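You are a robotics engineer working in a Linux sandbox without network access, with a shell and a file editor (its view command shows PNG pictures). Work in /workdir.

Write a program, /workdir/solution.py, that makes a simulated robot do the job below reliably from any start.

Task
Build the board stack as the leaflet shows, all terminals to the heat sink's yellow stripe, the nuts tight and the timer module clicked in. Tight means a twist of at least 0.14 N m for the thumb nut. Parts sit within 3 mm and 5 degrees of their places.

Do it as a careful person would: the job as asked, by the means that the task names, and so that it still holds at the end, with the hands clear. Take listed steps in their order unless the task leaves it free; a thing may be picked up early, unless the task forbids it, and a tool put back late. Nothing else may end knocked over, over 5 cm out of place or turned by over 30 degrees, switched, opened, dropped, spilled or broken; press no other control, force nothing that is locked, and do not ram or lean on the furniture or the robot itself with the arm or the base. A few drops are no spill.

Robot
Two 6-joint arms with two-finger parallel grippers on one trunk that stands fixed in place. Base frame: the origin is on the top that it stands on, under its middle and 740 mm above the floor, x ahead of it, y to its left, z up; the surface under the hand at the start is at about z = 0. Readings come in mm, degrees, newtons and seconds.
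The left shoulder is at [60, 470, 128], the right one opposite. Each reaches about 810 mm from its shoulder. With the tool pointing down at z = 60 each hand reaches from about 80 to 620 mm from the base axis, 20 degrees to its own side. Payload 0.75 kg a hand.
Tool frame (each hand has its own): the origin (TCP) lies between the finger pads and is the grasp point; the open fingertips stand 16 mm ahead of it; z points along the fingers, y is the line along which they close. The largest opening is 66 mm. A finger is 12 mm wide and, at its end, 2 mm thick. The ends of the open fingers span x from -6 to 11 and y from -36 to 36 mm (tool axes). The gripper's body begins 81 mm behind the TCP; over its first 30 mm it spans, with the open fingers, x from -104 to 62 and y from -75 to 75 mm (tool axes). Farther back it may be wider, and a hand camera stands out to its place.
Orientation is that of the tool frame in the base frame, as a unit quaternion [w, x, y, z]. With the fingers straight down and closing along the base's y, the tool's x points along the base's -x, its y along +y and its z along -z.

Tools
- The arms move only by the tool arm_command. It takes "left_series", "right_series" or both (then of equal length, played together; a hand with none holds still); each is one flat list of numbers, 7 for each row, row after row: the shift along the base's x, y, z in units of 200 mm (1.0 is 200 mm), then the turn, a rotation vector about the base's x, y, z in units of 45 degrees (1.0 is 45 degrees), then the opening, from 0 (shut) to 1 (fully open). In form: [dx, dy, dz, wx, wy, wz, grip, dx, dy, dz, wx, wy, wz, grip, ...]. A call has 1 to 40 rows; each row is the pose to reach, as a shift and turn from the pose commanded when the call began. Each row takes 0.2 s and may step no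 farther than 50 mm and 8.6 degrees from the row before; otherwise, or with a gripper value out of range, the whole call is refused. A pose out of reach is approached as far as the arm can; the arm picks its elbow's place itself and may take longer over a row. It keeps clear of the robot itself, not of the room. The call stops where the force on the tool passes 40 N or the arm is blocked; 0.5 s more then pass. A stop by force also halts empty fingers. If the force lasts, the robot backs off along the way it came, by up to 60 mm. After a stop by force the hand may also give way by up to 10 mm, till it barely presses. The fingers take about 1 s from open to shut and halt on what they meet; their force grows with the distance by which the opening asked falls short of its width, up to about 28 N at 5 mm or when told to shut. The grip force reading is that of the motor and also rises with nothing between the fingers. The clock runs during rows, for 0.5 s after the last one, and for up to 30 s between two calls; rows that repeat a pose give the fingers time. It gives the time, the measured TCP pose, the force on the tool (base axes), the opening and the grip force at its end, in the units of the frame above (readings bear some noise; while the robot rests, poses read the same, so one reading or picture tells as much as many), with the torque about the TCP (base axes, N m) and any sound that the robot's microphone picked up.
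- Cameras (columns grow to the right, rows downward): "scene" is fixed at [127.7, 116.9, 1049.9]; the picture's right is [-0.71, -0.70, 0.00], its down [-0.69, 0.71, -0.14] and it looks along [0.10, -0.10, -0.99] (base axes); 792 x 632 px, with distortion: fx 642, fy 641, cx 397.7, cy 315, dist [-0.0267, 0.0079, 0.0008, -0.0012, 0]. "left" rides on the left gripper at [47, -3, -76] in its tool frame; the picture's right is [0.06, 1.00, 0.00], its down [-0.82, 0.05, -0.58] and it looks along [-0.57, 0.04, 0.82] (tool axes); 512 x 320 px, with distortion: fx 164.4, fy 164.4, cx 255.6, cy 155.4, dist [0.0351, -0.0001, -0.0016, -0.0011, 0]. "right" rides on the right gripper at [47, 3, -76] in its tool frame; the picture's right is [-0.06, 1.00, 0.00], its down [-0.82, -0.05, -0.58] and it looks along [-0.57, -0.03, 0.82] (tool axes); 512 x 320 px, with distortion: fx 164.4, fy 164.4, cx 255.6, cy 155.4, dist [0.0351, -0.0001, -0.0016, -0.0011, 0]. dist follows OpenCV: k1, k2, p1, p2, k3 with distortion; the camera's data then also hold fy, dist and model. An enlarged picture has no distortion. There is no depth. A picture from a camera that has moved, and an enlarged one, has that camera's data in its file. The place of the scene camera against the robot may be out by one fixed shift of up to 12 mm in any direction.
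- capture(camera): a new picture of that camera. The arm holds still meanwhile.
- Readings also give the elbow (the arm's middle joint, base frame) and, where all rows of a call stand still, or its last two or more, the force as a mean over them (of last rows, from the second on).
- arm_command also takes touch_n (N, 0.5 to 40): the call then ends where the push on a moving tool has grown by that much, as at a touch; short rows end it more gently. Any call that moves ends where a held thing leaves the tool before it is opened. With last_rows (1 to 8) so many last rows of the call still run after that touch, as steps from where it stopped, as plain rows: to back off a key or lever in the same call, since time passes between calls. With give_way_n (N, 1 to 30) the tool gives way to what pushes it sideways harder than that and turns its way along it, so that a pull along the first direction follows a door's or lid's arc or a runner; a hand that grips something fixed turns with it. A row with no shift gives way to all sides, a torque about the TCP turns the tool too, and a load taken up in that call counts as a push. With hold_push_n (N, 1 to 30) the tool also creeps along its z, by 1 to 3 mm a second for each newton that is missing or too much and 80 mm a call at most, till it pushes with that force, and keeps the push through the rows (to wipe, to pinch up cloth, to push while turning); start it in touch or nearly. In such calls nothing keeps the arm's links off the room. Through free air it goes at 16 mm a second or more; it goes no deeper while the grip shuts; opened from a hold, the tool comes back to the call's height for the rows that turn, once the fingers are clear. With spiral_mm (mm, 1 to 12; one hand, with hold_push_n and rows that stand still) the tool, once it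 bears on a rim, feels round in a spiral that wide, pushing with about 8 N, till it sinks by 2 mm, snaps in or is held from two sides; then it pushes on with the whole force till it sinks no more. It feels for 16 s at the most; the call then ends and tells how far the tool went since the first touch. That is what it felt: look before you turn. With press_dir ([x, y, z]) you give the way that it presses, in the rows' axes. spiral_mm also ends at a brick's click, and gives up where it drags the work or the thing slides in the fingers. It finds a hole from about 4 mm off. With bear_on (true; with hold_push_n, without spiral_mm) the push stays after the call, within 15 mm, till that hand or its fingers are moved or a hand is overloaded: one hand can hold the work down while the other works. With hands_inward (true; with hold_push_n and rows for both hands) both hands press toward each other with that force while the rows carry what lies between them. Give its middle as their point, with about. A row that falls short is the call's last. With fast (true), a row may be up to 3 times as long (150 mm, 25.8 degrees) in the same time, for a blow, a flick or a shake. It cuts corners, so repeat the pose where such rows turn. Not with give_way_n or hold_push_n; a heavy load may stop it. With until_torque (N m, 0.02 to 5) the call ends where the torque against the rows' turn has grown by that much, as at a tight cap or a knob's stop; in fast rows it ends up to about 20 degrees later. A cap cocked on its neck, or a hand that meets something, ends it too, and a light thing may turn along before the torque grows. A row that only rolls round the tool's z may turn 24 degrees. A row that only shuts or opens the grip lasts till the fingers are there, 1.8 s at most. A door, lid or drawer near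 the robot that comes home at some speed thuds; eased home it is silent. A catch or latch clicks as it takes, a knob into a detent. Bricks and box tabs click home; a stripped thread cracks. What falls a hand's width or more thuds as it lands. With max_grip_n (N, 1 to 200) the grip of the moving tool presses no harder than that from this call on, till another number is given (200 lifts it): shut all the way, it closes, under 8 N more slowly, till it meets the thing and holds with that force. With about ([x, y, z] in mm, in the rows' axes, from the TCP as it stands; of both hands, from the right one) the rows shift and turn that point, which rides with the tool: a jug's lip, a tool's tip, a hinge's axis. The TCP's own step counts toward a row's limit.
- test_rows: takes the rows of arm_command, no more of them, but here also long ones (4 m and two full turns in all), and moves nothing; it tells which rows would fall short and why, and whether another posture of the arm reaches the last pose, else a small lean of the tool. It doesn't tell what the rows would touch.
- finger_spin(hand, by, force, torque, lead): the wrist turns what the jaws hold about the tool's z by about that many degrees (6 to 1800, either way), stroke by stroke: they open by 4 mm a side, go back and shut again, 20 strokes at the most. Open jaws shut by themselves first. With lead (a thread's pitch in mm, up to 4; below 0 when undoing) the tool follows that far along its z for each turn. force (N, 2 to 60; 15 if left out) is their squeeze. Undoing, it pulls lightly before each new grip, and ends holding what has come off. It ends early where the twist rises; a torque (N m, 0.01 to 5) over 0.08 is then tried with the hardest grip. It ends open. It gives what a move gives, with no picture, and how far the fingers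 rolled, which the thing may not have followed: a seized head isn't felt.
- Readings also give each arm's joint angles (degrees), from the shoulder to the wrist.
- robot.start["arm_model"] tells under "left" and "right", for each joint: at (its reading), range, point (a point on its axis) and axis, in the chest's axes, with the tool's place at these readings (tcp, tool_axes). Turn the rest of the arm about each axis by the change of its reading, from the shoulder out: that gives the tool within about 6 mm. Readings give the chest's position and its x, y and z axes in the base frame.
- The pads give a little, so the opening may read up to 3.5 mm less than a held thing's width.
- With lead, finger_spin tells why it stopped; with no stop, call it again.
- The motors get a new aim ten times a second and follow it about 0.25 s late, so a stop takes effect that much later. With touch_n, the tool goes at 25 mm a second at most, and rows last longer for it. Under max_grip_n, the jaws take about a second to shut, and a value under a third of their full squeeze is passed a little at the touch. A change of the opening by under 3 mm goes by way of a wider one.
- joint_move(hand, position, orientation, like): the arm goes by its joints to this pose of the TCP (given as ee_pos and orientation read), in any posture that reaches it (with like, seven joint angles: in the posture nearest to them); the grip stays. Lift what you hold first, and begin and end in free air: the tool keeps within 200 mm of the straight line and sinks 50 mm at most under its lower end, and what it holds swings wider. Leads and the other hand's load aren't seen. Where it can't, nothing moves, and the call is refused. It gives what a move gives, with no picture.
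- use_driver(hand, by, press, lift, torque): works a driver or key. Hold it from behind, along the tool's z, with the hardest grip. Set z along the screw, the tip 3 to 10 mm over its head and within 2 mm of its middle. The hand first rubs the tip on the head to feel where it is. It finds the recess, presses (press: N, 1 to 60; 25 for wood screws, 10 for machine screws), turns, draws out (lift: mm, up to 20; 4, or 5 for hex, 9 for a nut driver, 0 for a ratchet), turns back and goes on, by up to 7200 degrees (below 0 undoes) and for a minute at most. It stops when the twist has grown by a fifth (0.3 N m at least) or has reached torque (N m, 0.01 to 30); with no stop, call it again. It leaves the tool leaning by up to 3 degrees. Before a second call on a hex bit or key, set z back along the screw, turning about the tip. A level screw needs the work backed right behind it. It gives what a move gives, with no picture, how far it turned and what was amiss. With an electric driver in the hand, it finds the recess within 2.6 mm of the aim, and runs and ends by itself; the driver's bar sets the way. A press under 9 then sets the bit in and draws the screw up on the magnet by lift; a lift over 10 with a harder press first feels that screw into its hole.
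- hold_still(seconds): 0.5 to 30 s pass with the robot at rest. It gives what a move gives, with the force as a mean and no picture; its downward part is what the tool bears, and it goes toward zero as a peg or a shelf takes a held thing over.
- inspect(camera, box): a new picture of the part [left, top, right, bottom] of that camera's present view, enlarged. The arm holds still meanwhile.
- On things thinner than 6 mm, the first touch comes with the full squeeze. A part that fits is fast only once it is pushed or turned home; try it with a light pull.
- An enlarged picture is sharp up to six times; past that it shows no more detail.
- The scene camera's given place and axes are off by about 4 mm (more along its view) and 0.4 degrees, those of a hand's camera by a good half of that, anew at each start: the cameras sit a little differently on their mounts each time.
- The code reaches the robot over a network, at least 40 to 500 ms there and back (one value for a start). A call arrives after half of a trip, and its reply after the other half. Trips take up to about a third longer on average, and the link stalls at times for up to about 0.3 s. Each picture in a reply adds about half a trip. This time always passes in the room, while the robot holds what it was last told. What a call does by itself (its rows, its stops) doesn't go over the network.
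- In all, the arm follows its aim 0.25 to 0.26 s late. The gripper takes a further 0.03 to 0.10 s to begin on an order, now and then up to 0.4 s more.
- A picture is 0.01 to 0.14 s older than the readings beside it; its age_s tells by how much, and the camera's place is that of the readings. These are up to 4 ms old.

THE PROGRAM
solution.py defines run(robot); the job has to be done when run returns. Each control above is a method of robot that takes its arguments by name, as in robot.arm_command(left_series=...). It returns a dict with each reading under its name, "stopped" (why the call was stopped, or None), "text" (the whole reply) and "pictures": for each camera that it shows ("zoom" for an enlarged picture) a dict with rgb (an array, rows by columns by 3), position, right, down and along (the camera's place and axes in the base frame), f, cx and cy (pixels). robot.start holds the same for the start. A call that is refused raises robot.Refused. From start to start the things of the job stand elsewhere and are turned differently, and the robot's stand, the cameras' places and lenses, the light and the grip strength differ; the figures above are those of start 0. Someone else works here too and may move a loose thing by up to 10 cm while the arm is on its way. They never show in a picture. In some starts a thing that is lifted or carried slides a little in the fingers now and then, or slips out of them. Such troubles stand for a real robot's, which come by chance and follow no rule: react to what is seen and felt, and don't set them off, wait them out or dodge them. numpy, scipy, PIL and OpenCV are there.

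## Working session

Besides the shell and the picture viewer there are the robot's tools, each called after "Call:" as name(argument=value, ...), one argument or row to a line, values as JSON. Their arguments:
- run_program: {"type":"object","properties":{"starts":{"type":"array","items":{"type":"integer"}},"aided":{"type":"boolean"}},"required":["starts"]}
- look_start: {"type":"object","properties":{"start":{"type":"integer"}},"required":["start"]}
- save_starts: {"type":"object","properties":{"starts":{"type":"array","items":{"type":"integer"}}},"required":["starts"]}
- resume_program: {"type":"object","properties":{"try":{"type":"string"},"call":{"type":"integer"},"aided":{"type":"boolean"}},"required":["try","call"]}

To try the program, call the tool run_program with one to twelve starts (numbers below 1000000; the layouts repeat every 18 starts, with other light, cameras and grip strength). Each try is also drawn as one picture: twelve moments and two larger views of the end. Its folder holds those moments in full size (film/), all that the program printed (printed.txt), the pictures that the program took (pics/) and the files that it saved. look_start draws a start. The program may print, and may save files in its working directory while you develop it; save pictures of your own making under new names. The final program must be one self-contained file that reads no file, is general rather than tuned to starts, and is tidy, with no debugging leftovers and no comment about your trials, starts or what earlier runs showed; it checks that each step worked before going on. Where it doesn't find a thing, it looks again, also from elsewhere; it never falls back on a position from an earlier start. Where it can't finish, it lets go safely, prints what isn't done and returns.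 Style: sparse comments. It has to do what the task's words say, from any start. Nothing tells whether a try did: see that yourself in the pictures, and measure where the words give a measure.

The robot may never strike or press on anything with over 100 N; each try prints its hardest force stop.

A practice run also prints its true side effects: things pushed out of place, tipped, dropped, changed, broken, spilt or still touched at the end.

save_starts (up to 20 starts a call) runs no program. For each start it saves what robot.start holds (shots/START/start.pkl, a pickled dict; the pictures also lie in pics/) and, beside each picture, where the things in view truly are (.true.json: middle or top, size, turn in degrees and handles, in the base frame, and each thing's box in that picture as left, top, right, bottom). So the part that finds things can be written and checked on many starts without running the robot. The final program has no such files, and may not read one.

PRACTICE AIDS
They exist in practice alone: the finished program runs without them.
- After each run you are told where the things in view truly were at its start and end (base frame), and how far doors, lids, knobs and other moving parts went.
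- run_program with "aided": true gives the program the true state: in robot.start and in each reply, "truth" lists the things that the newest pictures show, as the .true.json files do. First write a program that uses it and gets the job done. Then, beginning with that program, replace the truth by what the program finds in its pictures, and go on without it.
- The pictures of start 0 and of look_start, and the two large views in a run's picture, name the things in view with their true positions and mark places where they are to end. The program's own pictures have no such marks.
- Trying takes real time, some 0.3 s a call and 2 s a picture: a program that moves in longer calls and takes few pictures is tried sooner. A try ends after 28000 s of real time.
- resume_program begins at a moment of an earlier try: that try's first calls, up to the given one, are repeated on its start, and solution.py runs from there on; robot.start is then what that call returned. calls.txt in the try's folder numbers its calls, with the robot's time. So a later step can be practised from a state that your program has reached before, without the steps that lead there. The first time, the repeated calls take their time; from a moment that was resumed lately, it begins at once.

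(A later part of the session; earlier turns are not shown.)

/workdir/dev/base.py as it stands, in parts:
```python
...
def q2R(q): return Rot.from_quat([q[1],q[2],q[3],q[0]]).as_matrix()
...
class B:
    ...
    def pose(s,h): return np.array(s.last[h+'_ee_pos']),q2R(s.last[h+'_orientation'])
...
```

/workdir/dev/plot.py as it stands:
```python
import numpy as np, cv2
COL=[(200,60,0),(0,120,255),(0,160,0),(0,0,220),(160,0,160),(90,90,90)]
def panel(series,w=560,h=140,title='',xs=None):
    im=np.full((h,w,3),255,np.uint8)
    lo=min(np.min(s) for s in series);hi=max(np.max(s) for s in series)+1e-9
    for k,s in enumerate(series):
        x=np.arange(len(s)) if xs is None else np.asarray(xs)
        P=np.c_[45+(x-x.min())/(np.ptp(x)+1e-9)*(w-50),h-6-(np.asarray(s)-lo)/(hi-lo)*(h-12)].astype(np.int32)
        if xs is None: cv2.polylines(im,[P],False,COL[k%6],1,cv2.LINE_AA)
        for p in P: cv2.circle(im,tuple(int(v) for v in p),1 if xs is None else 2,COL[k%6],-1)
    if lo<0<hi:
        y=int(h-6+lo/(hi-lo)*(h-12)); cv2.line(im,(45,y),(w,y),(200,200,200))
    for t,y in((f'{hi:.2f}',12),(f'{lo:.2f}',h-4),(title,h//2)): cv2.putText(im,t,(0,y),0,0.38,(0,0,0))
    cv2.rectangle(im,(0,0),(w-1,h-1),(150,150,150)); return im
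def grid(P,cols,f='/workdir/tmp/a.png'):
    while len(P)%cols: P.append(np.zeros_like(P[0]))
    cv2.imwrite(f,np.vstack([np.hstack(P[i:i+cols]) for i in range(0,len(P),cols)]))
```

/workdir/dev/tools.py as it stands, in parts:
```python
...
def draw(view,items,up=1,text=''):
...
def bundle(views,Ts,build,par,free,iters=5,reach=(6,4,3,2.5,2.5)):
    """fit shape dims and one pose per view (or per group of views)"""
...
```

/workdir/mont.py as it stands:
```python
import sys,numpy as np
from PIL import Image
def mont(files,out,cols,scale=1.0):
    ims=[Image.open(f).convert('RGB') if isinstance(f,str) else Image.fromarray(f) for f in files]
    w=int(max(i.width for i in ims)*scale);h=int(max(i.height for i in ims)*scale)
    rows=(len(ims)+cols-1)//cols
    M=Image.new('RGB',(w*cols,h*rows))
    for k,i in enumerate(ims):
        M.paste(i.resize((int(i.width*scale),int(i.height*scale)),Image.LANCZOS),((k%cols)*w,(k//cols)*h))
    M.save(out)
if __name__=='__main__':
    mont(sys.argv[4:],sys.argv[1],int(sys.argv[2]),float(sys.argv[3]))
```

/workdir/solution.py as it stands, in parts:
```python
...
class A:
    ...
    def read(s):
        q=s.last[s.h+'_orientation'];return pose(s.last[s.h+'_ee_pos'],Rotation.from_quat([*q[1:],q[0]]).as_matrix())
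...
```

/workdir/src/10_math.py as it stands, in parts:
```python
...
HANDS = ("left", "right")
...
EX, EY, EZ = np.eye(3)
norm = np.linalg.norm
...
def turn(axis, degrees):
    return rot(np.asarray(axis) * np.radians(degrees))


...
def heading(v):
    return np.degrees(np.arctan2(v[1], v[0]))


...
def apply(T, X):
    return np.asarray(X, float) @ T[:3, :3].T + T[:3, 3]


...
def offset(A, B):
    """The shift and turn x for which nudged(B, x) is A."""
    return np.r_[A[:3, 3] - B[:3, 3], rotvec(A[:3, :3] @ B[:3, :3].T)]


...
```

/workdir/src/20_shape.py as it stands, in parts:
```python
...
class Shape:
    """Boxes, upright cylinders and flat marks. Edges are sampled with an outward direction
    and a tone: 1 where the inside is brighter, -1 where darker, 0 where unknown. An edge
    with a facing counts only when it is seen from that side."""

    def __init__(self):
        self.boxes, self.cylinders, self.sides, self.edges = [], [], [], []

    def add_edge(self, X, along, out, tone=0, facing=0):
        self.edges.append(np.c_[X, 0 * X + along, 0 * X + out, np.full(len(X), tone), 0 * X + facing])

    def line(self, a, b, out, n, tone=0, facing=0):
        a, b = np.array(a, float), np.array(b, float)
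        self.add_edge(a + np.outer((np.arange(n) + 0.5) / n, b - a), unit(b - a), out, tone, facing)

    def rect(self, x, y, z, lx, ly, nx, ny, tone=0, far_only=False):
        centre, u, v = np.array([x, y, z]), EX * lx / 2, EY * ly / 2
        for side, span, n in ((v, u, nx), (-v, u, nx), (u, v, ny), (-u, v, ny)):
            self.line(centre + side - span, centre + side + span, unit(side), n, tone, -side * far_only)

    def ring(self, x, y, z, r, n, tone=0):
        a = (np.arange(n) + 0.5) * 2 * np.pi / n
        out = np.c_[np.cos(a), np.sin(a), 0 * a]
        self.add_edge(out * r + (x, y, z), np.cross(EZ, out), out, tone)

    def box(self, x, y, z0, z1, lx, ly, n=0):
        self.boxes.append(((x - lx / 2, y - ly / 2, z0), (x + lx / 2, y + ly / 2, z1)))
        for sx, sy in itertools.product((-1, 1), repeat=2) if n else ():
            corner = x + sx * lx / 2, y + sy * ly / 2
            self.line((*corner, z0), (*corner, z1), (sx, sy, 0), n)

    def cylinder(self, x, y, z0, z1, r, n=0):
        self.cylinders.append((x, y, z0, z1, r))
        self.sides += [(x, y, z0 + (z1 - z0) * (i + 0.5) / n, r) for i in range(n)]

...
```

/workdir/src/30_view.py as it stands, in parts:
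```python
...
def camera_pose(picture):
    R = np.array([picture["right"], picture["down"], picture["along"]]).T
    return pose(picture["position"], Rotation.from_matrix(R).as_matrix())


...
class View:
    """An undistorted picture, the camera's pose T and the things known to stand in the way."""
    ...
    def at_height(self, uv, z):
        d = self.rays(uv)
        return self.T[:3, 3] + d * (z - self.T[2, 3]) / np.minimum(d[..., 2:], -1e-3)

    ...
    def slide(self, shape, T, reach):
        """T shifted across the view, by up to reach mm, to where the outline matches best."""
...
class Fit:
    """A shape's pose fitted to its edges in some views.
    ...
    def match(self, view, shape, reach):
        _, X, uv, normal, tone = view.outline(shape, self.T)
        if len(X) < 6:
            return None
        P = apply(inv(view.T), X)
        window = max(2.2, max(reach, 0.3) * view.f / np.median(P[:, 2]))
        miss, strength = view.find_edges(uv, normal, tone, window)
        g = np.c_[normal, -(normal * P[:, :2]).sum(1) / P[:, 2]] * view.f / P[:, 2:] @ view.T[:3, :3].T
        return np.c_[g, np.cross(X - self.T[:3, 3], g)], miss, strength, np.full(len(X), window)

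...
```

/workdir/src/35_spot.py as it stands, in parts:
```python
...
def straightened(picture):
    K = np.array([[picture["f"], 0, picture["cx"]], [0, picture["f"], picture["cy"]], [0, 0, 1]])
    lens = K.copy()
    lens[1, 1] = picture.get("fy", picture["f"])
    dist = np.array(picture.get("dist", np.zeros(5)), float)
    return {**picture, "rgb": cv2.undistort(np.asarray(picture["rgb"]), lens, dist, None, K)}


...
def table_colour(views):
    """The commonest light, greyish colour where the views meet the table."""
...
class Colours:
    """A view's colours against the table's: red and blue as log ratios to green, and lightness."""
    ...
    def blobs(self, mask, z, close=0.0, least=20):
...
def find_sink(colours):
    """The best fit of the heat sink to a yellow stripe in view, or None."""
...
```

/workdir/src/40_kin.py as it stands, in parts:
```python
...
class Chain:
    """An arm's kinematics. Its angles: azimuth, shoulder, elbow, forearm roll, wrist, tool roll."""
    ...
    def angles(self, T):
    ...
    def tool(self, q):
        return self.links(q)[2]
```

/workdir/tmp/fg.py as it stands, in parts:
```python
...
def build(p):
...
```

```bash
cd /workdir; cat solution.py; cat dev/tools.py dev/base.py; cat tmp/det.py; cat tmp/kin2.py
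```

```text
"""Builds the board stack: three boards, eight spacers, four thumb nuts and the timer module.

Lengths are in mm. A pose is a 4x4 matrix. Parts are located by fitting their edges in the
hand cameras' pictures; the same fits calibrate the arms as the job goes on.
"""
import itertools

import cv2
import numpy as np
from scipy.spatial.transform import Rotation

HANDS = ("left", "right")
SIDE = {"left": 1, "right": -1}
OTHER = {"left": "right", "right": "left"}
EX, EY, EZ = np.eye(3)
norm = np.linalg.norm


class Trouble(Exception):
    """A step did not work."""


# ---------------------------------------------------------------- geometry

def unit(v):
    v = np.asarray(v, float)
    return v / (norm(v, axis=-1, keepdims=True) + 1e-12)


def rot(v):
    return cv2.Rodrigues(np.asarray(v, float))[0]


def rotvec(R):
    return Rotation.from_matrix(R).as_rotvec()


def turn(axis, degrees):
    return rot(np.asarray(axis) * np.radians(degrees))


def swing(a, b):
    """The least rotation that takes direction a to direction b."""
    c = np.cross(a, b)
    return rot(unit(c) * np.arctan2(norm(c), np.dot(a, b)))


def angle(a, b):
    return np.degrees(np.arccos(np.clip(unit(a) @ unit(b), -1, 1)))


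def heading(v):
    return np.degrees(np.arctan2(v[1], v[0]))


def wrap(degrees):
    return (degrees + 180) % 360 - 180


def pose(p=(0, 0, 0), R=np.eye(3)):
    T = np.eye(4)
    T[:3, :3], T[:3, 3] = R, p
    return T


def inv(T):
    return pose(-T[:3, :3].T @ T[:3, 3], T[:3, :3].T)


def apply(T, X):
    return np.asarray(X, float) @ T[:3, :3].T + T[:3, 3]


def shifted(T, d):
    return pose(T[:3, 3] + d, T[:3, :3])


def nudged(T, x):
    return pose(T[:3, 3] + x[:3], rot(x[3:]) @ T[:3, :3])


def offset(A, B):
    """The shift and turn x for which nudged(B, x) is A."""
    return np.r_[A[:3, 3] - B[:3, 3], rotvec(A[:3, :3] @ B[:3, :3].T)]


def mean_pose(poses):
    return nudged(poses[0], np.mean([offset(T, poses[0]) for T in poses], 0))


DOWN = np.diag([-1.0, 1.0, -1.0])


# ---------------------------------------------------------------- arms

class Chain:
    """An arm's kinematics. Its angles: azimuth, shoulder, elbow, forearm roll, wrist, tool roll."""

    def __init__(self, start, hand):
        model, moving = start["arm_model"][hand], [0, 1, 3, 4, 5, 6]
        chest = pose(start["chest position"], np.array(start["chest axes"]).T)
        point = apply(chest, model["point"])[moving]
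        axis = np.array(model["axis"])[moving] @ chest[:3, :3].T
        tool = chest @ pose(model["tcp"], Rotation.from_matrix(np.array(model["tool_axes"]).T).as_matrix())
        self.shoulder = point[1]
        self.length = norm([point[2] - point[1], point[4] - point[2], tool[:3, 3] - point[4]], axis=1)
        q = self.angles(tool)
        side = np.cross(EZ, point[4] - point[1])
        sign = np.sign((axis * [EZ, side, side, point[4] - point[2], side, tool[:3, 2]]).sum(1))
        room = np.radians(np.array(model["range"]) - np.array(model["at"])[:, None])[moving]
        self.limits = np.sort(q[:, None] + sign[:, None] * room)

    def angles(self, T):
        a, b, c = self.length
        w = T[:3, 3] - c * T[:3, 2] - self.shoulder
        elbow = np.arccos(np.clip((w @ w - a * a - b * b) / (2 * a * b), -1, 1))
        azimuth = np.arctan2(w[1], w[0])
        lift = np.arctan2(norm(w[:2]), w[2]) - np.arctan2(b * np.sin(elbow), a + b * np.cos(elbow))
        W = (rot(EZ * azimuth) @ rot(EY * (lift + elbow))).T @ T[:3, :3]
        return np.array([azimuth, lift, elbow, np.arctan2(W[1, 2], W[0, 2]),
                         np.arccos(np.clip(W[2, 2], -1, 1)), np.arctan2(W[2, 1], -W[2, 0])])

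    def links(self, q):
        """The elbow, the wrist and the tool's pose."""
        base = rot(EZ * q[0])
        elbow = self.shoulder + (base @ rot(EY * q[1]))[:, 2] * self.length[0]
        R = base @ rot(EY * (q[1] + q[2]))
        wrist = elbow + R[:, 2] * self.length[1]
        R = R @ rot(EZ * q[3]) @ rot(EY * q[4]) @ rot(EZ * q[5])
        return elbow, wrist, pose(wrist + R[:, 2] * self.length[2], R)

    def tool(self, q):
        return self.links(q)[2]


import pickle
np.set_printoptions(precision=2,suppress=True,linewidth=200)
BAND=np.radians([0.22,1.2,0.6,0.25,0.35,0.3])
class A:
    def __init__(s,robot,h,log):
        s.r=robot;s.h=h;s.k=Chain(robot.start,h);s.last=robot.start;s.aim=s.read();s.log=log;s.g=1
    def read(s):
        q=s.last[s.h+'_orientation'];return pose(s.last[s.h+'_ee_pos'],Rotation.from_quat([*q[1:],q[0]]).as_matrix())
    def send(s,Ts,tag=''):
        rows=[np.r_[offset(T,s.aim)/([200]*3+[np.pi/4]*3),s.g] for T in Ts]
        s.last=s.r.arm_command(**{s.h+'_series':[float(x) for x in np.ravel(rows)]}); s.aim=Ts[-1]
        if s.last['stopped']: print(s.last['stopped'])
        s.log.append(('move',s.h,tag,Ts,s.last))
    def go(s,T,tag='',lead=0):
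        a,b=s.k.angles(s.aim),s.k.angles(T)
        if lead:
            b=b+BAND*np.clip((b-s.k.angles(s.read()))/np.radians(0.06),-1,1)*lead
        for n in range(1,40):
            Ts=[s.aim]+[s.k.tool(a+(b-a)*i/n) for i in range(1,n+1)]
            d=np.array([offset(x,y) for x,y in zip(Ts[1:],Ts)])
            if norm(d[:,:3],axis=1).max()<40 and norm(d[:,3:],axis=1).max()<0.14: break
        Ts=Ts[1:]
        if n>20: s.send(Ts[:15]);Ts=Ts[15:]
        s.send(Ts,tag)
    def look(s,X,r,tag):
        C=s.read()@pose([47,-3*SIDE[s.h],-76],Rotation.from_matrix(np.array([[.06*SIDE[s.h],1,0],[-.82,.05*SIDE[s.h],-.58],[-.57,.04*SIDE[s.h],.82]]).T).as_matrix())
        P=apply(inv(C),X);u=P[:2]/P[2]*168+[256,155];w=r/P[2]*168
        box=[max(0,u[0]-w*1.6),max(0,u[1]-w),min(512,u[0]+w*1.6),min(320,u[1]+w)]
        s.log.append(('pic',s.h,tag,s.r.inspect(camera=s.h,box=[int(b) for b in box]),s.last))
def run(robot):
    log=[('start',robot.start)];L=A(robot,'left',log);R=A(robot,'right',log);rng=np.random.default_rng(1)
    print(np.degrees(L.k.limits.T),np.degrees(R.k.limits.T),L.k.length,np.degrees(L.k.angles(L.read())))
    for i in range(24):
        T=pose([300,100,100]+rng.uniform(-30,30,3)*[1,1,0.2]+[0,40,20],turn(EZ,rng.uniform(-90,0))@turn(EY,rng.uniform(-25,0))@DOWN)
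        L.go(shifted(T,rng.uniform(-30,30,3)*[1,1,0]+[0,0,25])); E=[]
        m=i%3
        if m==0:
            L.go(T,'a',1);E.append(offset(L.read(),T)[:3]); q=L.k.angles(T);bias=0
            for k in range(3):
                bias=bias+0.6*(q-L.k.angles(L.read()))
                d=q-L.k.angles(L.read()); L.send([L.k.tool(q+bias+BAND*np.clip(d/np.radians(0.06),-1,1))],'a');E.append(offset(L.read(),T)[:3])
        else:
            G=T
            for k in range(4):
                if k==0: L.go(G)
                q=L.k.angles(G); sg=np.array([1,1,-1,1,1,1])
                amp=np.linspace(2.0,0.6,8)*(-1)**np.arange(8) if m==1 else np.repeat(np.linspace(1.4,0.6,6)*(-1)**np.arange(6),2)
                L.send([L.k.tool(q+BAND*sg*a) for a in amp]+[G],'d');e=offset(L.read(),T);E.append(e[:3]);G=nudged(G,-e)
        p0=L.read(); L.send([shifted(L.aim,[0,0,-4*k]) for k in range(1,6)],'down')
        print(m,*E,'down',offset(L.read(),p0)[:3])
    th=robot.start['truth']
    def views(a,X,r,tag,n,dist):
        k=0
        for _ in range(500):
            Rm=turn(EZ,rng.uniform(-180,180))@turn(EY,rng.uniform(-35,25))@DOWN
            T=pose(X-Rm@(np.array([47,0,-76])+dist*unit([-.2,0,1])),Rm); q=a.k.angles(T)
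            if q[2]<0.6 or q[2]>2.7 or abs(q[3])>1.2 or not .3<q[4]<2.05 or abs(q[5])>2.8 or abs(q[5]-a.k.angles(a.aim)[5])>2.5 or T[2,3]<70 or q[1]>a.k.limits[1,1]-.1: continue
            pts=apply(T,[[-120,0,-110],[60,75,-90],[60,-75,-90],[0,0,-230]])
            if pts[:,0].max()>520 or norm(pts[:,:2],axis=1).min()<110 or pts[:,2].min()<105: continue
            a.go(T);a.look(X,r,tag);k+=1
            if k==n: break
        a.go(shifted(a.aim,[0,0,max(0,150-a.aim[2,3])]))
    for t,c in zip(th[:3],('tan','green','blue')): views(L,np.array(t['centre']),72,c,7,175)
    views(L,np.array(th[2]['centre']),25,'socket',3,160)
    for j,r,tag in((5,20,'spacer'),(8,20,'lying'),(13,20,'nut'),(15,24,'timer')): views(R,np.array(th[j]['centre']),r,tag,4,160)
    # gripper portraits
    L.go(pose([260,160,190],turn(EZ,-90)@turn(EY,-60)@DOWN))
    R.g=0.4
    for yaw in(0,90):
        R.go(pose([260,-90,150],turn(EZ,yaw)@DOWN));L.last=R.last
        L.look([260,-90,230],130,'grip');L.look([260,-90,175],55,'grip')
    pickle.dump(log,open('log.pkl','wb'))
import sys,glob,pickle,os
sys.path[:0]=['/workdir','/workdir/dev']
for _f in sorted(glob.glob('/workdir/src/[0-8]*.py')): exec(compile(open(_f).read(),_f,'exec'))
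from mont import mont
from plot import panel,grid
np.set_printoptions(precision=2,suppress=True,linewidth=200)
def draw(view,items,up=1,text=''):
    im=cv2.resize(view.rgb,None,fx=up,fy=up,interpolation=cv2.INTER_CUBIC)
    for shape,T in items:
        _,X,uv,n,t=view.outline(shape,T)
        if not len(X): continue
        m,s=view.find_edges(uv,n,t,2.5)
        for p,mm,ss in zip(uv,m,s):
            cv2.circle(im,tuple(int(v) for v in np.round(((p+.5)*up-.5)*16)),16,(0,255,0) if ss>0.035 and abs(mm)<1 else (255,0,0),-1,cv2.LINE_AA,4)
    cv2.putText(im,text,(3,16),0,0.55,(255,255,0),1,cv2.LINE_AA)
    return im
def bundle(views,Ts,build,par,free,iters=5,reach=(6,4,3,2.5,2.5)):
    """fit shape dims and one pose per view (or per group of views)"""
    par=dict(par);Ts=list(Ts)
    for it in range(iters):
        sh=build(par); shd=[build({**par,k:par[k]+0.01}) for k in free]
        n=len(free); A=np.eye(n)*0.01;b=np.zeros(n);back=[];res=[]
        for v,T in zip(views,Ts):
            idx,X,uv,nr,t=v.outline(sh,T); w0=reach[min(it,len(reach)-1)]
            m,s=v.find_edges(uv,nr,t,w0); P=apply(inv(v.T),X)
            g=np.c_[nr,-(nr*P[:,:2]).sum(1)/P[:,2]]*v.f/P[:,2:]@v.T[:3,:3].T
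            J=np.c_[g,np.cross(X-T[:3,3],g)]; eye=apply(inv(T),v.T[:3,3])
            D=np.array([((apply(T,d.samples(eye)[idx,:3])-X)*g).sum(1)/0.01 for d in shd]).T
            w=s/(s+.08)/(1+(m/(0.45*w0))**2)**2
            H=np.linalg.inv(J.T@(w[:,None]*J)+1e-3*np.eye(6)); C=J.T@(w[:,None]*D); e=J.T@(w*m)
            A+=D.T@(w[:,None]*D)-C.T@H@C; b+=D.T@(w*m)-C.T@H@e; back.append((H,C,e)); res.append(m[s>0.035])
        d=np.linalg.solve(A,b)
        for k,x in zip(free,d): par[k]+=x
        Ts=[nudged(T,H@(e-C@d)) for T,(H,C,e) in zip(Ts,back)]
    sd=np.sqrt(np.diag(np.linalg.inv(A)))
    print('median px',round(np.median(np.abs(np.concatenate(res))),3),', '.join(f'{k}={par[k]:.2f}({s:.2f})' for k,s in zip(free,sd)))
    return par,Ts
import pickle, time, numpy as np, cv2
from scipy.spatial.transform import Rotation as Rot
def q2R(q): return Rot.from_quat([q[1],q[2],q[3],q[0]]).as_matrix()
def rv(v): return Rot.from_rotvec(v).as_matrix()
def lg(R): return Rot.from_matrix(R).as_rotvec()
DOWN=np.diag([-1.,1,-1])
def Rz(a): return rv([0,0,np.radians(a)])
def Ry(a): return rv([0,np.radians(a),0])
def Rx(a): return rv([np.radians(a),0,0])
class B:
    def __init__(s,robot):
        s.r=robot; s.last=robot.start; s.log=[('start',{},robot.start,None)]
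        s.cmd={h:s.pose(h) for h in('left','right')}
    def pose(s,h): return np.array(s.last[h+'_ee_pos']),q2R(s.last[h+'_orientation'])
    def call(s,n,**k):
        t=time.time(); r=getattr(s.r,n)(**k)
        if 't' in r: s.last=r
        s.log.append((n,k,r,dict(s.cmd),time.time()-t)); return r
    def go(s,h,p,R,g=1,step=30,hold=0,**k):
        p0,R0=s.cmd[h]; d=np.array(p)-p0; w=lg(R@R0.T)
        n=int(max(1,np.ceil(np.linalg.norm(d)/step),np.ceil(np.degrees(np.linalg.norm(w))/8)))
        rows=[[*(d*i/n/200),*(np.degrees(w)*i/n/45),g] for i in list(range(1,n+1))+[n]*hold]
        s.cmd[h]=(np.array(p,float),R)
        r=s.call('arm_command',**{h+'_series':[float(x) for x in np.ravel(rows)]},**k)
        if r['stopped']: print('STOP',r['stopped'])
        return r
    def save(s): pickle.dump(s.log,open('log.pkl','wb'))
class Kin:
    def __init__(s,start,h):
        m=start['arm_model'][h]; i=[0,1,3,4,5,6]
        C=np.array(start['chest axes']).T; c=np.array(start['chest position'])
        s.at=np.radians(m['at'])[i]; s.lim=np.radians(m['range'])[i]
        s.pt=np.array(m['point'])[i]@C.T+c; a=np.array(m['axis'])[i]@C.T; s.ax=a/np.linalg.norm(a,axis=1)[:,None]
        s.p=C@np.array(m['tcp'])+c; s.R=Rot.from_matrix(C@np.array(m['tool_axes']).T).as_matrix()
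    def fk(s,q,jac=False):
        R=np.eye(3); t=np.zeros(3); P=[];A=[]
        Rs=Rot.from_rotvec(s.ax*(q-s.at)[:,None]).as_matrix()
        for i in range(6):
            P.append(R@s.pt[i]+t); A.append(R@s.ax[i])
            t=t+R@(s.pt[i]-Rs[i]@s.pt[i]); R=R@Rs[i]
        p=R@s.p+t
        if not jac: return p,R@s.R
        A=np.array(A);P=np.array(P)
        return p,R@s.R,np.vstack([np.cross(A,p-P).T,A.T]),P
    def ik(s,p,R,q):
        q=q.copy()
        for _ in range(50):
            p1,R1,J,_=s.fk(q,True); e=np.r_[p-p1,200*lg(R@R1.T)]; J=J*np.array([1,1,1,200,200,200])[:,None]
            if np.abs(e).max()<1e-3: break
            d=np.linalg.solve(J.T@J+10*np.eye(6),J.T@e); q+=d*min(1,0.3/np.abs(d).max())
        return q
def J6(r,h): return np.radians(r[h+'_joint angles'])[[0,1,3,4,5,6]]
import sys,json,time; sys.path.insert(0,'/workdir/dev')
from tools import *
for i in range(18):
    s=pickle.load(open(f'/workdir/shots/{i}/start.pkl','rb'));p=straightened(s['pictures']['scene']);v=View(p,camera_pose(p))
    t0=time.time();c=Colours(v,table_colour([v]));f=find_sink(c)
    if f is None: print(i,'no sink');continue
    Lf=find_leaflet([c],f.T);sol=Shape();sol.cylinder(0,0,0,90,58)
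    def poss(p): return -120<p[0]<640 and abs(p[1])<560 and not any(sh.hides(apply(inv(T),[p]),apply(inv(T),v.T[:3,3]),g)[0] for sh,T,g in((leaflet_shape(),Lf,6),(sink_shape(),f.T,3),(sol,np.eye(4),0)))
    P=c.parts(poss);th=json.load(open(f'/workdir/shots/{i}/pics/000_scene.true.json'))['things'];miss=[];nb=0
    for t in th:
        n={'spacer':'spacer','thumb nut':'nut','timer module':'timer'}.get(t['name']) or BOARDS[nb];nb+=t['name'][:2]=='st'
        m=[q for q in P if q.kind.name==n and norm(q.p[:2]-t['centre'][:2])<(45 if q.kind.is_board else 32)]
        if m: P.remove(min(m,key=lambda q:norm(q.p[:2]-t['centre'][:2])))
        else: miss.append(n[:3]+('!' if 'box' in t else ''))
    print(i,f.T[:3,3].round(),round(heading(f.T[:3,0])),round(f.share,2),'leaf',(Lf[:2,3]-f.T[:2,3]).round(),round(heading(Lf[:3,1])-90),'miss',*miss,'extra',*[(q.kind.name[:3],*q.p[:2].astype(int).tolist()) for q in P],round(time.time()-t0,1))
L=pickle.load(open('/workdir/runs/006_start2/log.pkl','rb'));st=L[0][1];tc={}
for h in HANDS: p=straightened(st['pictures'][h]);tc[h]=table_colour([View(p,camera_pose(p))])
for e in L:
    if e[0]=='pic' and e[2] not in('grip','socket'):
        p=e[3]['pictures']['zoom'];c=Colours(View(p,camera_pose(p)),tc[e[1]]);t0=time.time();o=[]
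        for q in c.parts(lambda p:True):
            f=fit_part(c,q.kind,q.T);o+=[q.kind.name[:3]]+([round(f.share,2),f.T[:3,3].round(),round(heading(f.T[:3,0])),round(angle(f.T[:3,2],EZ))] if f else [None])
        print(e[2],*o,round(time.time()-t0,1))
import sys; sys.path.insert(0,'/workdir/dev')
from tools import *
from base import q2R
VT,TS,info,par=pickle.load(open('/workdir/tmp/hs2.pkl','rb'))
LL={d:pickle.load(open(f'/workdir/runs/{d}/log.pkl','rb')) for d in('005_start2','005_start20')}
W=np.array([1,1,1,172,172,172])
for h in HANDS:
    Y=[];F=[]
    for C,T,inf in zip(VT,TS,info):
        if inf[2]!=h: continue
        L=LL[inf[0]];st=L[0][2];K=Chain(st,h);rd=lambda r:pose(r[h+'_ee_pos'],q2R(r[h+'_orientation']))
        M=inv(rd(st))@camera_pose(st['pictures'][h]);E=C@inv(M);q=K.angles(E);H=pose([351,-8,3],turn(EZ,-90))
        Em=H@inv(T)@E;Y.append(offset(Em,E)*W);f={}
        J=np.array([offset(K.tool(q+1e-5*e),K.tool(q))/1e-5 for e in np.eye(6)])*np.pi/180
        el,wr,_=K.links(q);P=[K.shoulder,K.shoulder,el,wr,wr,wr]
        ms=[(1,(P[1]+el)/2,0.8),(2,(el+wr)/2,0.75),(4,wr+E[:3,2]*60,0.25),(5,apply(E,[-10,0,-100]),0.55)]
        g=[sum(m*9.81e-3*np.cross(c-P[j],-EZ)@unit(J[j,3:]) for k,c,m in ms if k>=j) for j in range(6)]
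        e=L[inf[1]-1];err=np.degrees(K.angles(pose(*e[3][h]))-q)
        pr=rd([x for x in L[:inf[1]-1] if x[0]=='arm_command'][-1][2]);s=np.sign(q-K.angles(nudged(E,0.15*offset(pr,E))))
        for j in range(6):
            f[f'*o{j}']=J[j];f[f'g{j}']=J[j]*g[j];f[f's{j}']=J[j]*s[j];f[f'e{j}']=J[j]*err[j];f[f'sg{j}']=J[j]*np.tanh(g[j]/.02);f[f'lin{j}']=J[j]*q[j];f[f'sin{j}']=J[j]*np.sin(q[j]);f[f'cos{j}']=J[j]*np.cos(q[j])
            x=np.eye(6)[j]*(1 if j<3 else np.pi/180)
            for d in LL: f[f'*m{j}{d[-2:]}']=offset(E@nudged(np.eye(4),x*1e-3),E)*1e3*(d==inf[0])
            f[('*' if j<3 else '')+f'b{j}']=offset(shifted(nudged(np.eye(4),x*1e-3)@shifted(E,-K.shoulder),K.shoulder),E)*1e3
        f['L1']=np.r_[unit(el-P[1]),0,0,0];f['L2']=np.r_[unit(wr-el),0,0,0]
        f['late']=offset(E,rd(e[2]))
        F.append(f)
    Y=np.ravel(Y);keys=[k for k in F[0] if k[0]=='*']
    def fit(ks):
        A=np.array([np.concatenate([f[k]*W for f in F]) for k in ks]).T;x=np.linalg.solve(A.T@A+1e-2*np.eye(len(ks)),A.T@Y);return x,(Y-A@x).reshape(-1,6)
    print(h,fit(keys)[1].std(0))
    for n in range(7):
        k=min((k for k in F[0] if k not in keys),key=lambda k:(fit(keys+[k])[1]**2).sum());keys.append(k);x,r=fit(keys);print(k,round(x[-1],2),r.std(0))
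    print(' '.join(f'{k}={v:.2f}' for k,v in zip(keys,x)))
```

View /workdir/start0/pics/000_scene.png

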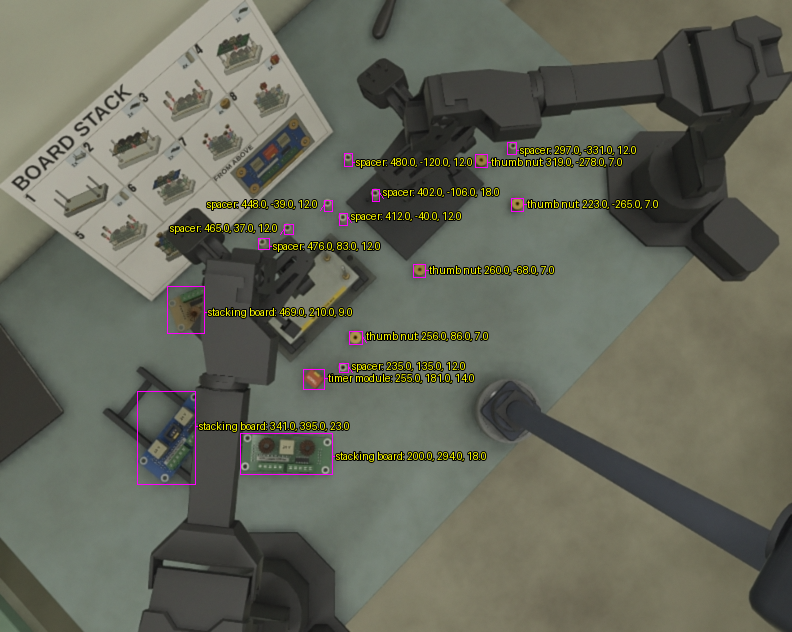

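```bash
cd /workdir; cat > tmp/kp.py <<'E'
import sys; sys.path.insert(0,'/workdir/dev')
from tools import *
from base import q2R
L=pickle.load(open('/workdir/runs/006_start2/log.pkl','rb'));st=L[0][1]
for h in HANDS:
    K=Chain(st,h);E=[];Tq=[];tags=[]
    for e in L:
        if e[0]=='move' and e[1]==h:
            r=e[4];T=pose(r[h+'_ee_pos'],q2R(r[h+'_orientation']));q=K.angles(T)
            J=np.array([offset(K.tool(q+1e-5*x),K.tool(q))/1e-5 for x in np.eye(6)])*[.001,.001,.001,1,1,1]
            Tq.append(J@np.r_[r[h+'_ft_force'],r[h+'_ft_torque']]);E.append(np.degrees(K.angles(e[3][-1])-q));tags.append(e[2])
    E=np.array(E);Tq=np.array(Tq);print(h,len(E))
    for j in range(6):
        A=np.c_[Tq[:,j],np.ones(len(E))];x=np.linalg.lstsq(A,E[:,j],rcond=None)[0]
        print(j,'deg/Nm',x,'kp',round(57.3/x[0],1),'sd',E[:,j].std().round(2),'res',(E[:,j]-A@x).std().round(3),'tq sd',Tq[:,j].std().round(2), np.percentile(Tq[:,j],[5,50,95]))
print(L[5][4]['text'])
import json
for i in range(18):
    s=pickle.load(open(f'/workdir/shots/{i}/start.pkl','rb'));p=straightened(s['pictures']['scene']);v=View(p,camera_pose(p));f=find_sink(Colours(v,table_colour([v])))
    S=apply(f.T,[(x,y,0) for x,y in STUDS]);print(i,f.T[:2,3].round(),[norm((S-Chain(s,h).shoulder)[:,:2],axis=1).round() for h in HANDS])
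E
python3 tmp/kp.py
```

```text
left 190
0 deg/Nm [-0.36 -0.43] kp -158.5 sd 0.38 res 0.364 tq sd 0.25 [-0.36  0.03  0.43]
1 deg/Nm [-0.54  0.52] kp -106.9 sd 0.85 res 0.793 tq sd 0.56 [-0.95  0.14  0.95]
2 deg/Nm [-0.39 -0.3 ] kp -146.7 sd 0.7 res 0.535 tq sd 1.16 [-1.78 -0.14  1.85]
3 deg/Nm [0.25 0.99] kp 225.0 sd 0.74 res 0.74 tq sd 0.12 [-0.21  0.02  0.2 ]
4 deg/Nm [ 0.42 -0.79] kp 137.3 sd 0.84 res 0.802 tq sd 0.62 [-0.99 -0.07  1.1 ]
5 deg/Nm [ 2.19 -0.95] kp 26.1 sd 0.75 res 0.747 tq sd 0.02 [-0.03  0.    0.03]
right 23
0 deg/Nm [ 0.39 -0.19] kp 147.4 sd 0.51 res 0.506 tq sd 0.24 [-0.31  0.02  0.34]
1 deg/Nm [-0.68  0.18] kp -84.5 sd 0.76 res 0.716 tq sd 0.39 [-0.24  0.07  0.85]
2 deg/Nm [-0.28  0.02] kp -208.1 sd 0.54 res 0.39 tq sd 1.36 [-1.84  0.36  1.77]
3 deg/Nm [1.12 0.24] kp 51.1 sd 1.07 res 1.061 tq sd 0.14 [-0.13 -0.01  0.28]
4 deg/Nm [ 0.29 -0.84] kp 196.6 sd 0.57 res 0.533 tq sd 0.69 [-0.99 -0.17  0.97]
5 deg/Nm [13.96 -0.33] kp 4.1 sd 1.08 res 1.013 tq sd 0.03 [-0.04  0.    0.03]
t: 5.8
left_ee_pos: [300.7, 166.8, 116.1]
left_orientation: [0.149, 0.042, 0.988, -0.006]
left_ft_force: [-2.7, 2.9, -0.4]
left_ft_torque: [0.09, 0.05, 0.02]
left_finger_gap: 65.8
left_gripper_force: 0.1
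left_joint angles: [58.6, 2.7, 0.0, 110.5, -16.3, 57.6, 61.2]
left_elbow: [97.6, 405.8, 424.1]
right_ee_pos: [399.9, -282.0, 221.5]
right_orientation: [-0.004, -0.001, 1.0, -0.003]
right_ft_force: [-1.0, -0.8, -0.1]
right_ft_torque: [0.06, -0.05, 0.03]
right_finger_gap: 66.0
right_gripper_force: 0.1
right_joint angles: [29.0, 6.0, 0.0, 83.8, -0.1, 90.8, 28.9]
right_elbow: [139.1, -428.0, 420.6]
left joints allow a turn about the tool's z of: [230.0, -110.0]
chest position: [-0.1, -0.0, 127.8]
chest axes: [[1.0, 0.0, 0.0], [0.0, 1.0, 0.0], [0.0, 0.0, 1.0]]
0 [359.  87.] [array([454., 423., 549., 525.]), array([699., 680., 589., 567.])]
1 [252.  35.] [array([429., 409., 542., 526.]), array([607., 593., 492., 474.])]
2 [355.  -7.] [array([521., 496., 626., 605.]), array([614., 593., 511., 485.])]
3 [201. -22.] [array([458., 445., 578., 567.]), array([537., 525., 419., 403.])]
4 [207.  -2.] [array([442., 427., 561., 549.]), array([557., 546., 439., 424.])]
5 [308.  39.] [array([456., 432., 563., 544.]), array([632., 615., 522., 500.])]
6 [361.  82.] [array([458., 428., 554., 530.]), array([695., 675., 586., 563.])]
7 [254.  40.] [array([426., 405., 538., 522.]), array([612., 598., 497., 479.])]
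8 [309. -63.] [array([542., 522., 654., 637.]), array([543., 522., 438., 412.])]
9 [359.  -8.] [array([525., 499., 629., 608.]), array([615., 593., 512., 486.])]
10 [357. -14.] [array([528., 502., 632., 611.]), array([609., 588., 506., 480.])]
11 [353. -12.] [array([525., 499., 630., 609.]), array([609., 587., 505., 479.])]
12 [253. -10.] [array([469., 451., 584., 569.]), array([566., 550., 452., 433.])]
13 [253.  -6.] [array([465., 447., 580., 565.]), array([569., 554., 455., 436.])]
14 [246.  96.] [array([374., 352., 484., 467.]), array([662., 650., 544., 529.])]
15 [307.  54.] [array([444., 419., 550., 529.]), array([646., 629., 534., 513.])]
16 [252.  44.] [array([421., 401., 534., 518.]), array([615., 601., 499., 482.])]
17 [345. -19.] [array([525., 501., 632., 612.]), array([599., 578., 496., 469.])]
```

```bash
cd /workdir; cat > tmp/kp.py <<'E'
import sys; sys.path.insert(0,'/workdir/dev')
from tools import *
from base import q2R
L=pickle.load(open('/workdir/runs/006_start2/log.pkl','rb'));st=L[0][1]
for h in HANDS[:1]:
    K=Chain(st,h);E=[];Tq=[];tags=[];D=[]
    for e in L:
        if e[0]=='move' and e[1]==h:
            r=e[4];T=pose(r[h+'_ee_pos'],q2R(r[h+'_orientation']));q=K.angles(T)
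            J=np.array([offset(K.tool(q+1e-5*x),K.tool(q))/1e-5 for x in np.eye(6)])*[.001,.001,.001,1,1,1]
            Tq.append(J@np.r_[r[h+'_ft_force'],r[h+'_ft_torque']]);E.append(np.degrees(K.angles(e[3][-1])-q));tags.append(e[2]);D.append(offset(e[3][-1],T)*[1,1,1,57.3,57.3,57.3])
    E=np.array(E);Tq=np.array(Tq);print(h,len(E))
    dE=np.diff(E,axis=0);dT=np.diff(Tq,axis=0)
    for j in range(6):
        A=dT;x=np.linalg.lstsq(A,dE[:,j],rcond=None)[0]
        print(j,'deg/Nm',x,'sd',dE[:,j].std().round(2),'res',(dE[:,j]-A@x).std().round(3))
    for d,t in list(zip(D,tags))[::1]:
        pass
    print(np.array([d for d,t in zip(D,tags) if t=='d'])[::3])
E
python3 tmp/kp.py
```

```text
left 190
0 deg/Nm [-0.53 -0.06  0.08  0.7  -0.11  0.04] sd 0.35 res 0.32
1 deg/Nm [ 0.13 -1.11  0.22 -0.13  0.75  0.71] sd 1.16 res 0.439
2 deg/Nm [ 0.31 -0.02 -0.34 -0.6  -0.05  1.53] sd 0.8 res 0.475
3 deg/Nm [ 0.18 -0.12  0.1  -0.04 -0.1  -1.23] sd 0.71 res 0.707
4 deg/Nm [-0.42 -0.78  1.26  0.86 -1.63 -1.5 ] sd 0.82 res 0.659
5 deg/Nm [-0.44  0.23 -0.18  0.31  0.28  1.46] sd 0.76 res 0.747
[[ 2.48 -3.25  1.84 -0.1  -0.96  0.18]
 [ 3.   -3.19  1.87 -0.19 -1.11  0.32]
 [ 2.73 -3.84 -0.18 -0.12 -1.38 -0.06]
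 [ 2.52 -4.1   1.01 -0.18 -0.22  0.21]
 [ 1.48 -3.34  0.72  0.05 -1.57 -0.05]
 [ 2.72 -2.17 -0.14  0.23 -1.62 -0.12]
 [ 2.04 -4.87  1.16 -0.09 -1.09  0.22]
 [ 2.17 -4.27  1.67  0.02 -0.8   0.17]
 [ 3.02 -3.57  3.32 -0.54 -1.87  0.05]
 [ 1.89 -3.07  4.09 -0.22 -1.8  -0.07]
 [ 2.63 -3.49  1.49 -0.15 -1.68  0.45]
 [ 2.03 -3.28  2.55 -0.42 -1.74  0.01]
 [ 3.47 -3.41 -1.73  0.   -1.64  0.26]
 [ 2.27 -3.55 -0.   -0.12 -1.7   0.5 ]
 [ 2.29 -3.46  2.37 -0.14 -1.1   0.09]
 [ 3.74 -2.88 -1.65  0.24 -1.03  0.45]
 [ 3.41 -3.88 -0.31  0.11 -0.65  0.24]
 [ 3.46 -3.82 -0.13 -0.09 -0.51  0.28]
 [ 2.71 -3.16  0.01  0.27 -0.49  0.26]
 [ 2.21 -2.77  1.12 -0.23 -1.34  0.16]
 [ 2.01 -2.89 -0.91  0.1  -1.1  -0.04]
 [ 2.24 -2.36 -0.25 -0.18 -1.28  0.21]]
```

```bash
cd /workdir; cat > tmp/v1.py <<'E'
import sys; sys.path.insert(0,'/workdir/dev')
from tools import *
L=pickle.load(open('/workdir/runs/006_start2/log.pkl','rb'))
ims=[e[3]['pictures']['zoom']['rgb'][:,96:416] for e in L if e[0]=='pic' and e[2] in('nut','timer')]
cv2.imwrite('/workdir/tmp/a.png',np.vstack([np.hstack(ims[:4]),np.hstack(ims[4:])])[...,::-1])
print([t for t in L[0][1]['truth']][13:])
E
python3 tmp/v1.py; cat mont.py
```

```text
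[{'name': 'thumb nut', 'centre': [308.0, -420.0, 7.0], 'size': [20.0, 20.0, 14.0], 'yaw': -3.0, 'tilt': 0, 'foot_top_z': [0.0, 14.0]}, {'name': 'thumb nut', 'centre': [270.0, -73.0, 7.0], 'size': [20.0, 20.0, 14.0], 'yaw': 61.0, 'tilt': 0, 'foot_top_z': [0.0, 14.0]}, {'name': 'timer module', 'centre': [116.0, -220.0, 14.0], 'size': [26.0, 21.0, 28.0], 'yaw': -11.0, 'tilt': 0, 'foot_top_z': [0.0, 28.0]}]
import sys,numpy as np
from PIL import Image
def mont(files,out,cols,scale=1.0):
    ims=[Image.open(f).convert('RGB') if isinstance(f,str) else Image.fromarray(f) for f in files]
    w=int(max(i.width for i in ims)*scale);h=int(max(i.height for i in ims)*scale)
    rows=(len(ims)+cols-1)//cols
    M=Image.new('RGB',(w*cols,h*rows))
    for k,i in enumerate(ims):
        M.paste(i.resize((int(i.width*scale),int(i.height*scale)),Image.LANCZOS),((k%cols)*w,(k//cols)*h))
    M.save(out)
if __name__=='__main__':
    mont(sys.argv[4:],sys.argv[1],int(sys.argv[2]),float(sys.argv[3]))
```

View /workdir/tmp/a.png

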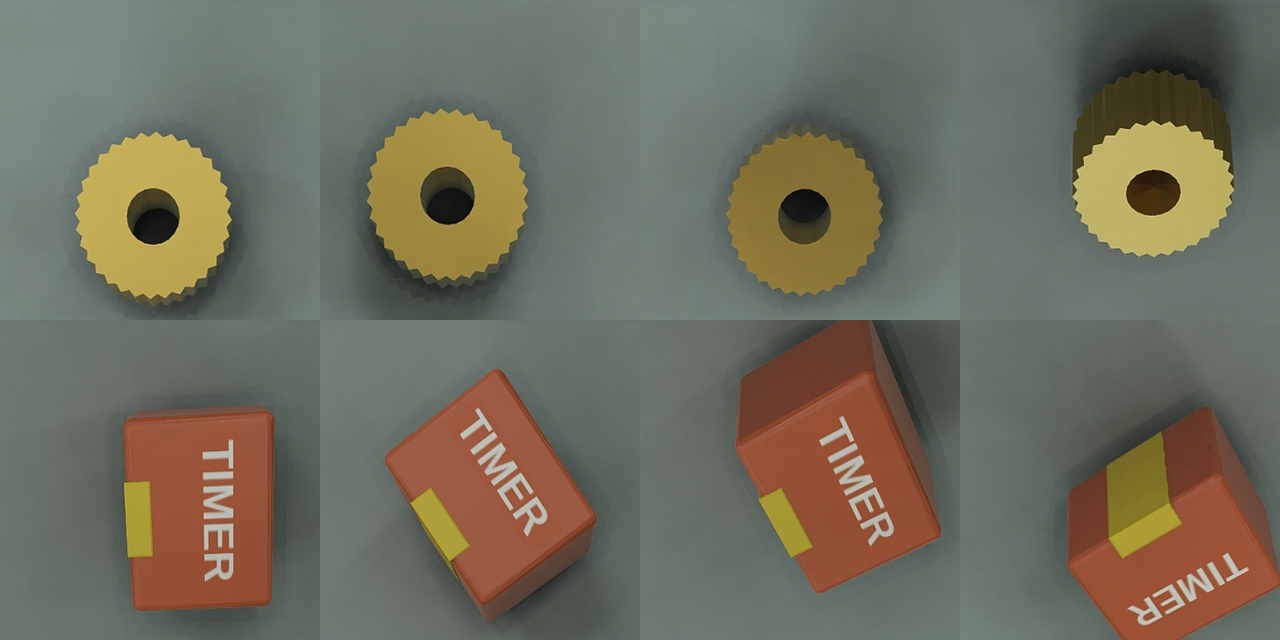

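```bash
cd /workdir; python3 - <<'E'
import re
p='/workdir/src/20_shape.py';s=open(p).read()
s=s.replace('''    with a facing counts only when it is seen from that side."""

    def __init__(self):
        self.boxes''','''    with a facing counts only when it is seen from that side. Edges are sharp within slack."""

    def __init__(self, slack=0.3):
        self.slack = slack
        self.boxes''')
open(p,'w').write(s)
p='/workdir/src/30_view.py';s=open(p).read()
s=s.replace('max(reach, 0.3)','max(reach, shape.slack)');open(p,'w').write(s)
E
cat > tmp/tm.py <<'E'
import sys; sys.path.insert(0,'/workdir/dev')
from tools import *
L=pickle.load(open('/workdir/runs/006_start2/log.pkl','rb'));st=L[0][1]
p=straightened(st['pictures']['right']);tc=table_colour([View(p,camera_pose(p))]);print(tc)
def tb(P):
    s=Shape(0.7);s.box(0,0,P['b'],14,26,P['w'],7);s.rect(0,0,13.8,P['l2'],P['w2'],12,10);s.rect(0,0,P['b'],25.6,P['w2'],12,10)
    s.rect(0,P['my'],14.2,P['ml'],P['mw'],6,3)
    for x in(-1,1): s.line((x*P['ml']/2,P['my']-P['mw']/2,-4),(x*P['ml']/2,P['my']-P['mw']/2,14),(x,0,0),6)
    return s
def nb(P):
    s=Shape(0.9);s.cylinder(0,0,P['b'],7,10,6)
    for z,r,n,t in((7,P['r'],47,0),(P['b'],P['r'],47,0),(7,P['bore'],18,-1)): s.ring(0,0,z,r,n,t)
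    s.cylinders=[(0,0,P['b'],7,9.6)]
    return s
ims=[]
for tag,build,par,free in(('timer',tb,dict(b=-7,w=20,l2=25.6,w2=19.6,my=-8.5,ml=10,mw=3.6),None),('nut',nb,dict(b=-3,r=9.7,bore=3.3),None)):
    V=[];Ts=[]
    for e in L:
        if e[0]=='pic' and e[2]==tag:
            p=e[3]['pictures']['zoom'];v=View(p,camera_pose(p));c=Colours(v,tc);m=(c.red>0.25) if tag=='timer' else (c.blue<-.3)
            print(tag,np.percentile(c.red[m],[10,50,90]),np.percentile(c.blue[m],[10,50,90]),np.percentile(c.light[m],[10,50,90]),[(round(b.area),round(b.length),b.whole) for b in c.blobs(m,14,1.5,100)])
            X=v.at_height(np.argwhere(m).mean(0)[::-1],16 if tag=='timer' else 8);sh=build(par)
            f=max((Fit([v],sh,T,(8,8,8,3,3,20),2,v.slide(sh,T,9)) for T in [pose(X,turn(EZ,a)) for a in range(0,360,20)]),key=lambda f:f.share)
            V.append(v);Ts.append(f.T);print(f.share,f.T[:3,3],heading(f.T[:3,0]))
    par,Ts=bundle(V,Ts,build,par,list(par),reach=(8,6,5,4,4))
    ims+=[draw(v,[(build(par),T)])[:,96:416] for v,T in zip(V,Ts)]
mont(ims,'/workdir/tmp/a.png',4)
p=straightened(st['pictures']['left']);tc=table_colour([View(p,camera_pose(p))]);print(tc)
Ts=pickle.load(open('/workdir/tmp/bd.pkl','rb'));print(type(Ts),len(Ts))
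E
python3 tmp/tm.py
```

```text
[120. 135. 128.]
timer [0.54 0.7  0.72] [-0.34 -0.3  -0.23] [0.1  0.22 0.25] [(578, 28, np.True_)]
0.84 [ 118.43 -215.66   10.75] -10.652267901939695
timer [0.4  0.63 0.69] [-0.3  -0.21 -0.13] [-0.12  0.25  0.26] [(588, 29, np.True_)]
0.8627450980392157 [ 119.31 -220.77    8.61] -11.476876764721169
timer [0.42 0.7  0.73] [-0.35 -0.3  -0.15] [-0.16  0.19  0.22] [(703, 33, np.False_)]
0.9574468085106383 [ 115.13 -211.83   14.7 ] -10.466434207526321
timer [0.48 0.7  0.73] [-0.36 -0.31 -0.16] [-0.13  0.23  0.26] [(685, 32, np.False_)]
0.8253968253968254 [ 113.96 -211.56   14.66] -10.06994420711983
median px 0.469 b=-6.10(0.35), w=21.53(0.19), l2=25.60(10.00), w2=21.99(0.16), my=-9.16(0.07), ml=10.57(0.09), mw=4.00(0.06)
nut [0.22 0.23 0.24] [-0.63 -0.62 -0.49] [0.32 0.46 0.48] [(259, 19, np.True_)]
0.9791666666666666 [ 309.77 -425.24    0.34] -39.46781912296237
nut [0.23 0.25 0.26] [-0.69 -0.68 -0.53] [0.23 0.28 0.34] [(269, 20, np.True_)]
0.9696969696969697 [ 311.02 -415.24    5.49] 0.027175487955161854
nut [0.25 0.28 0.29] [-0.68 -0.67 -0.53] [0.06 0.11 0.16] [(265, 19, np.True_)]
0.9595959595959596 [ 313.26 -423.39    4.29] 20.012726090839184
nut [0.17 0.18 0.26] [-0.67 -0.51 -0.46] [-0.68  0.43  0.45] [(314, 20, np.True_)]
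0.9509803921568627 [ 313.13 -421.2     5.59] 79.98786293339361
median px 0.911 b=-1.78(0.12), r=9.97(0.03), bore=3.40(0.02)
[120. 129. 119.]
<class 'tuple'> 2
```

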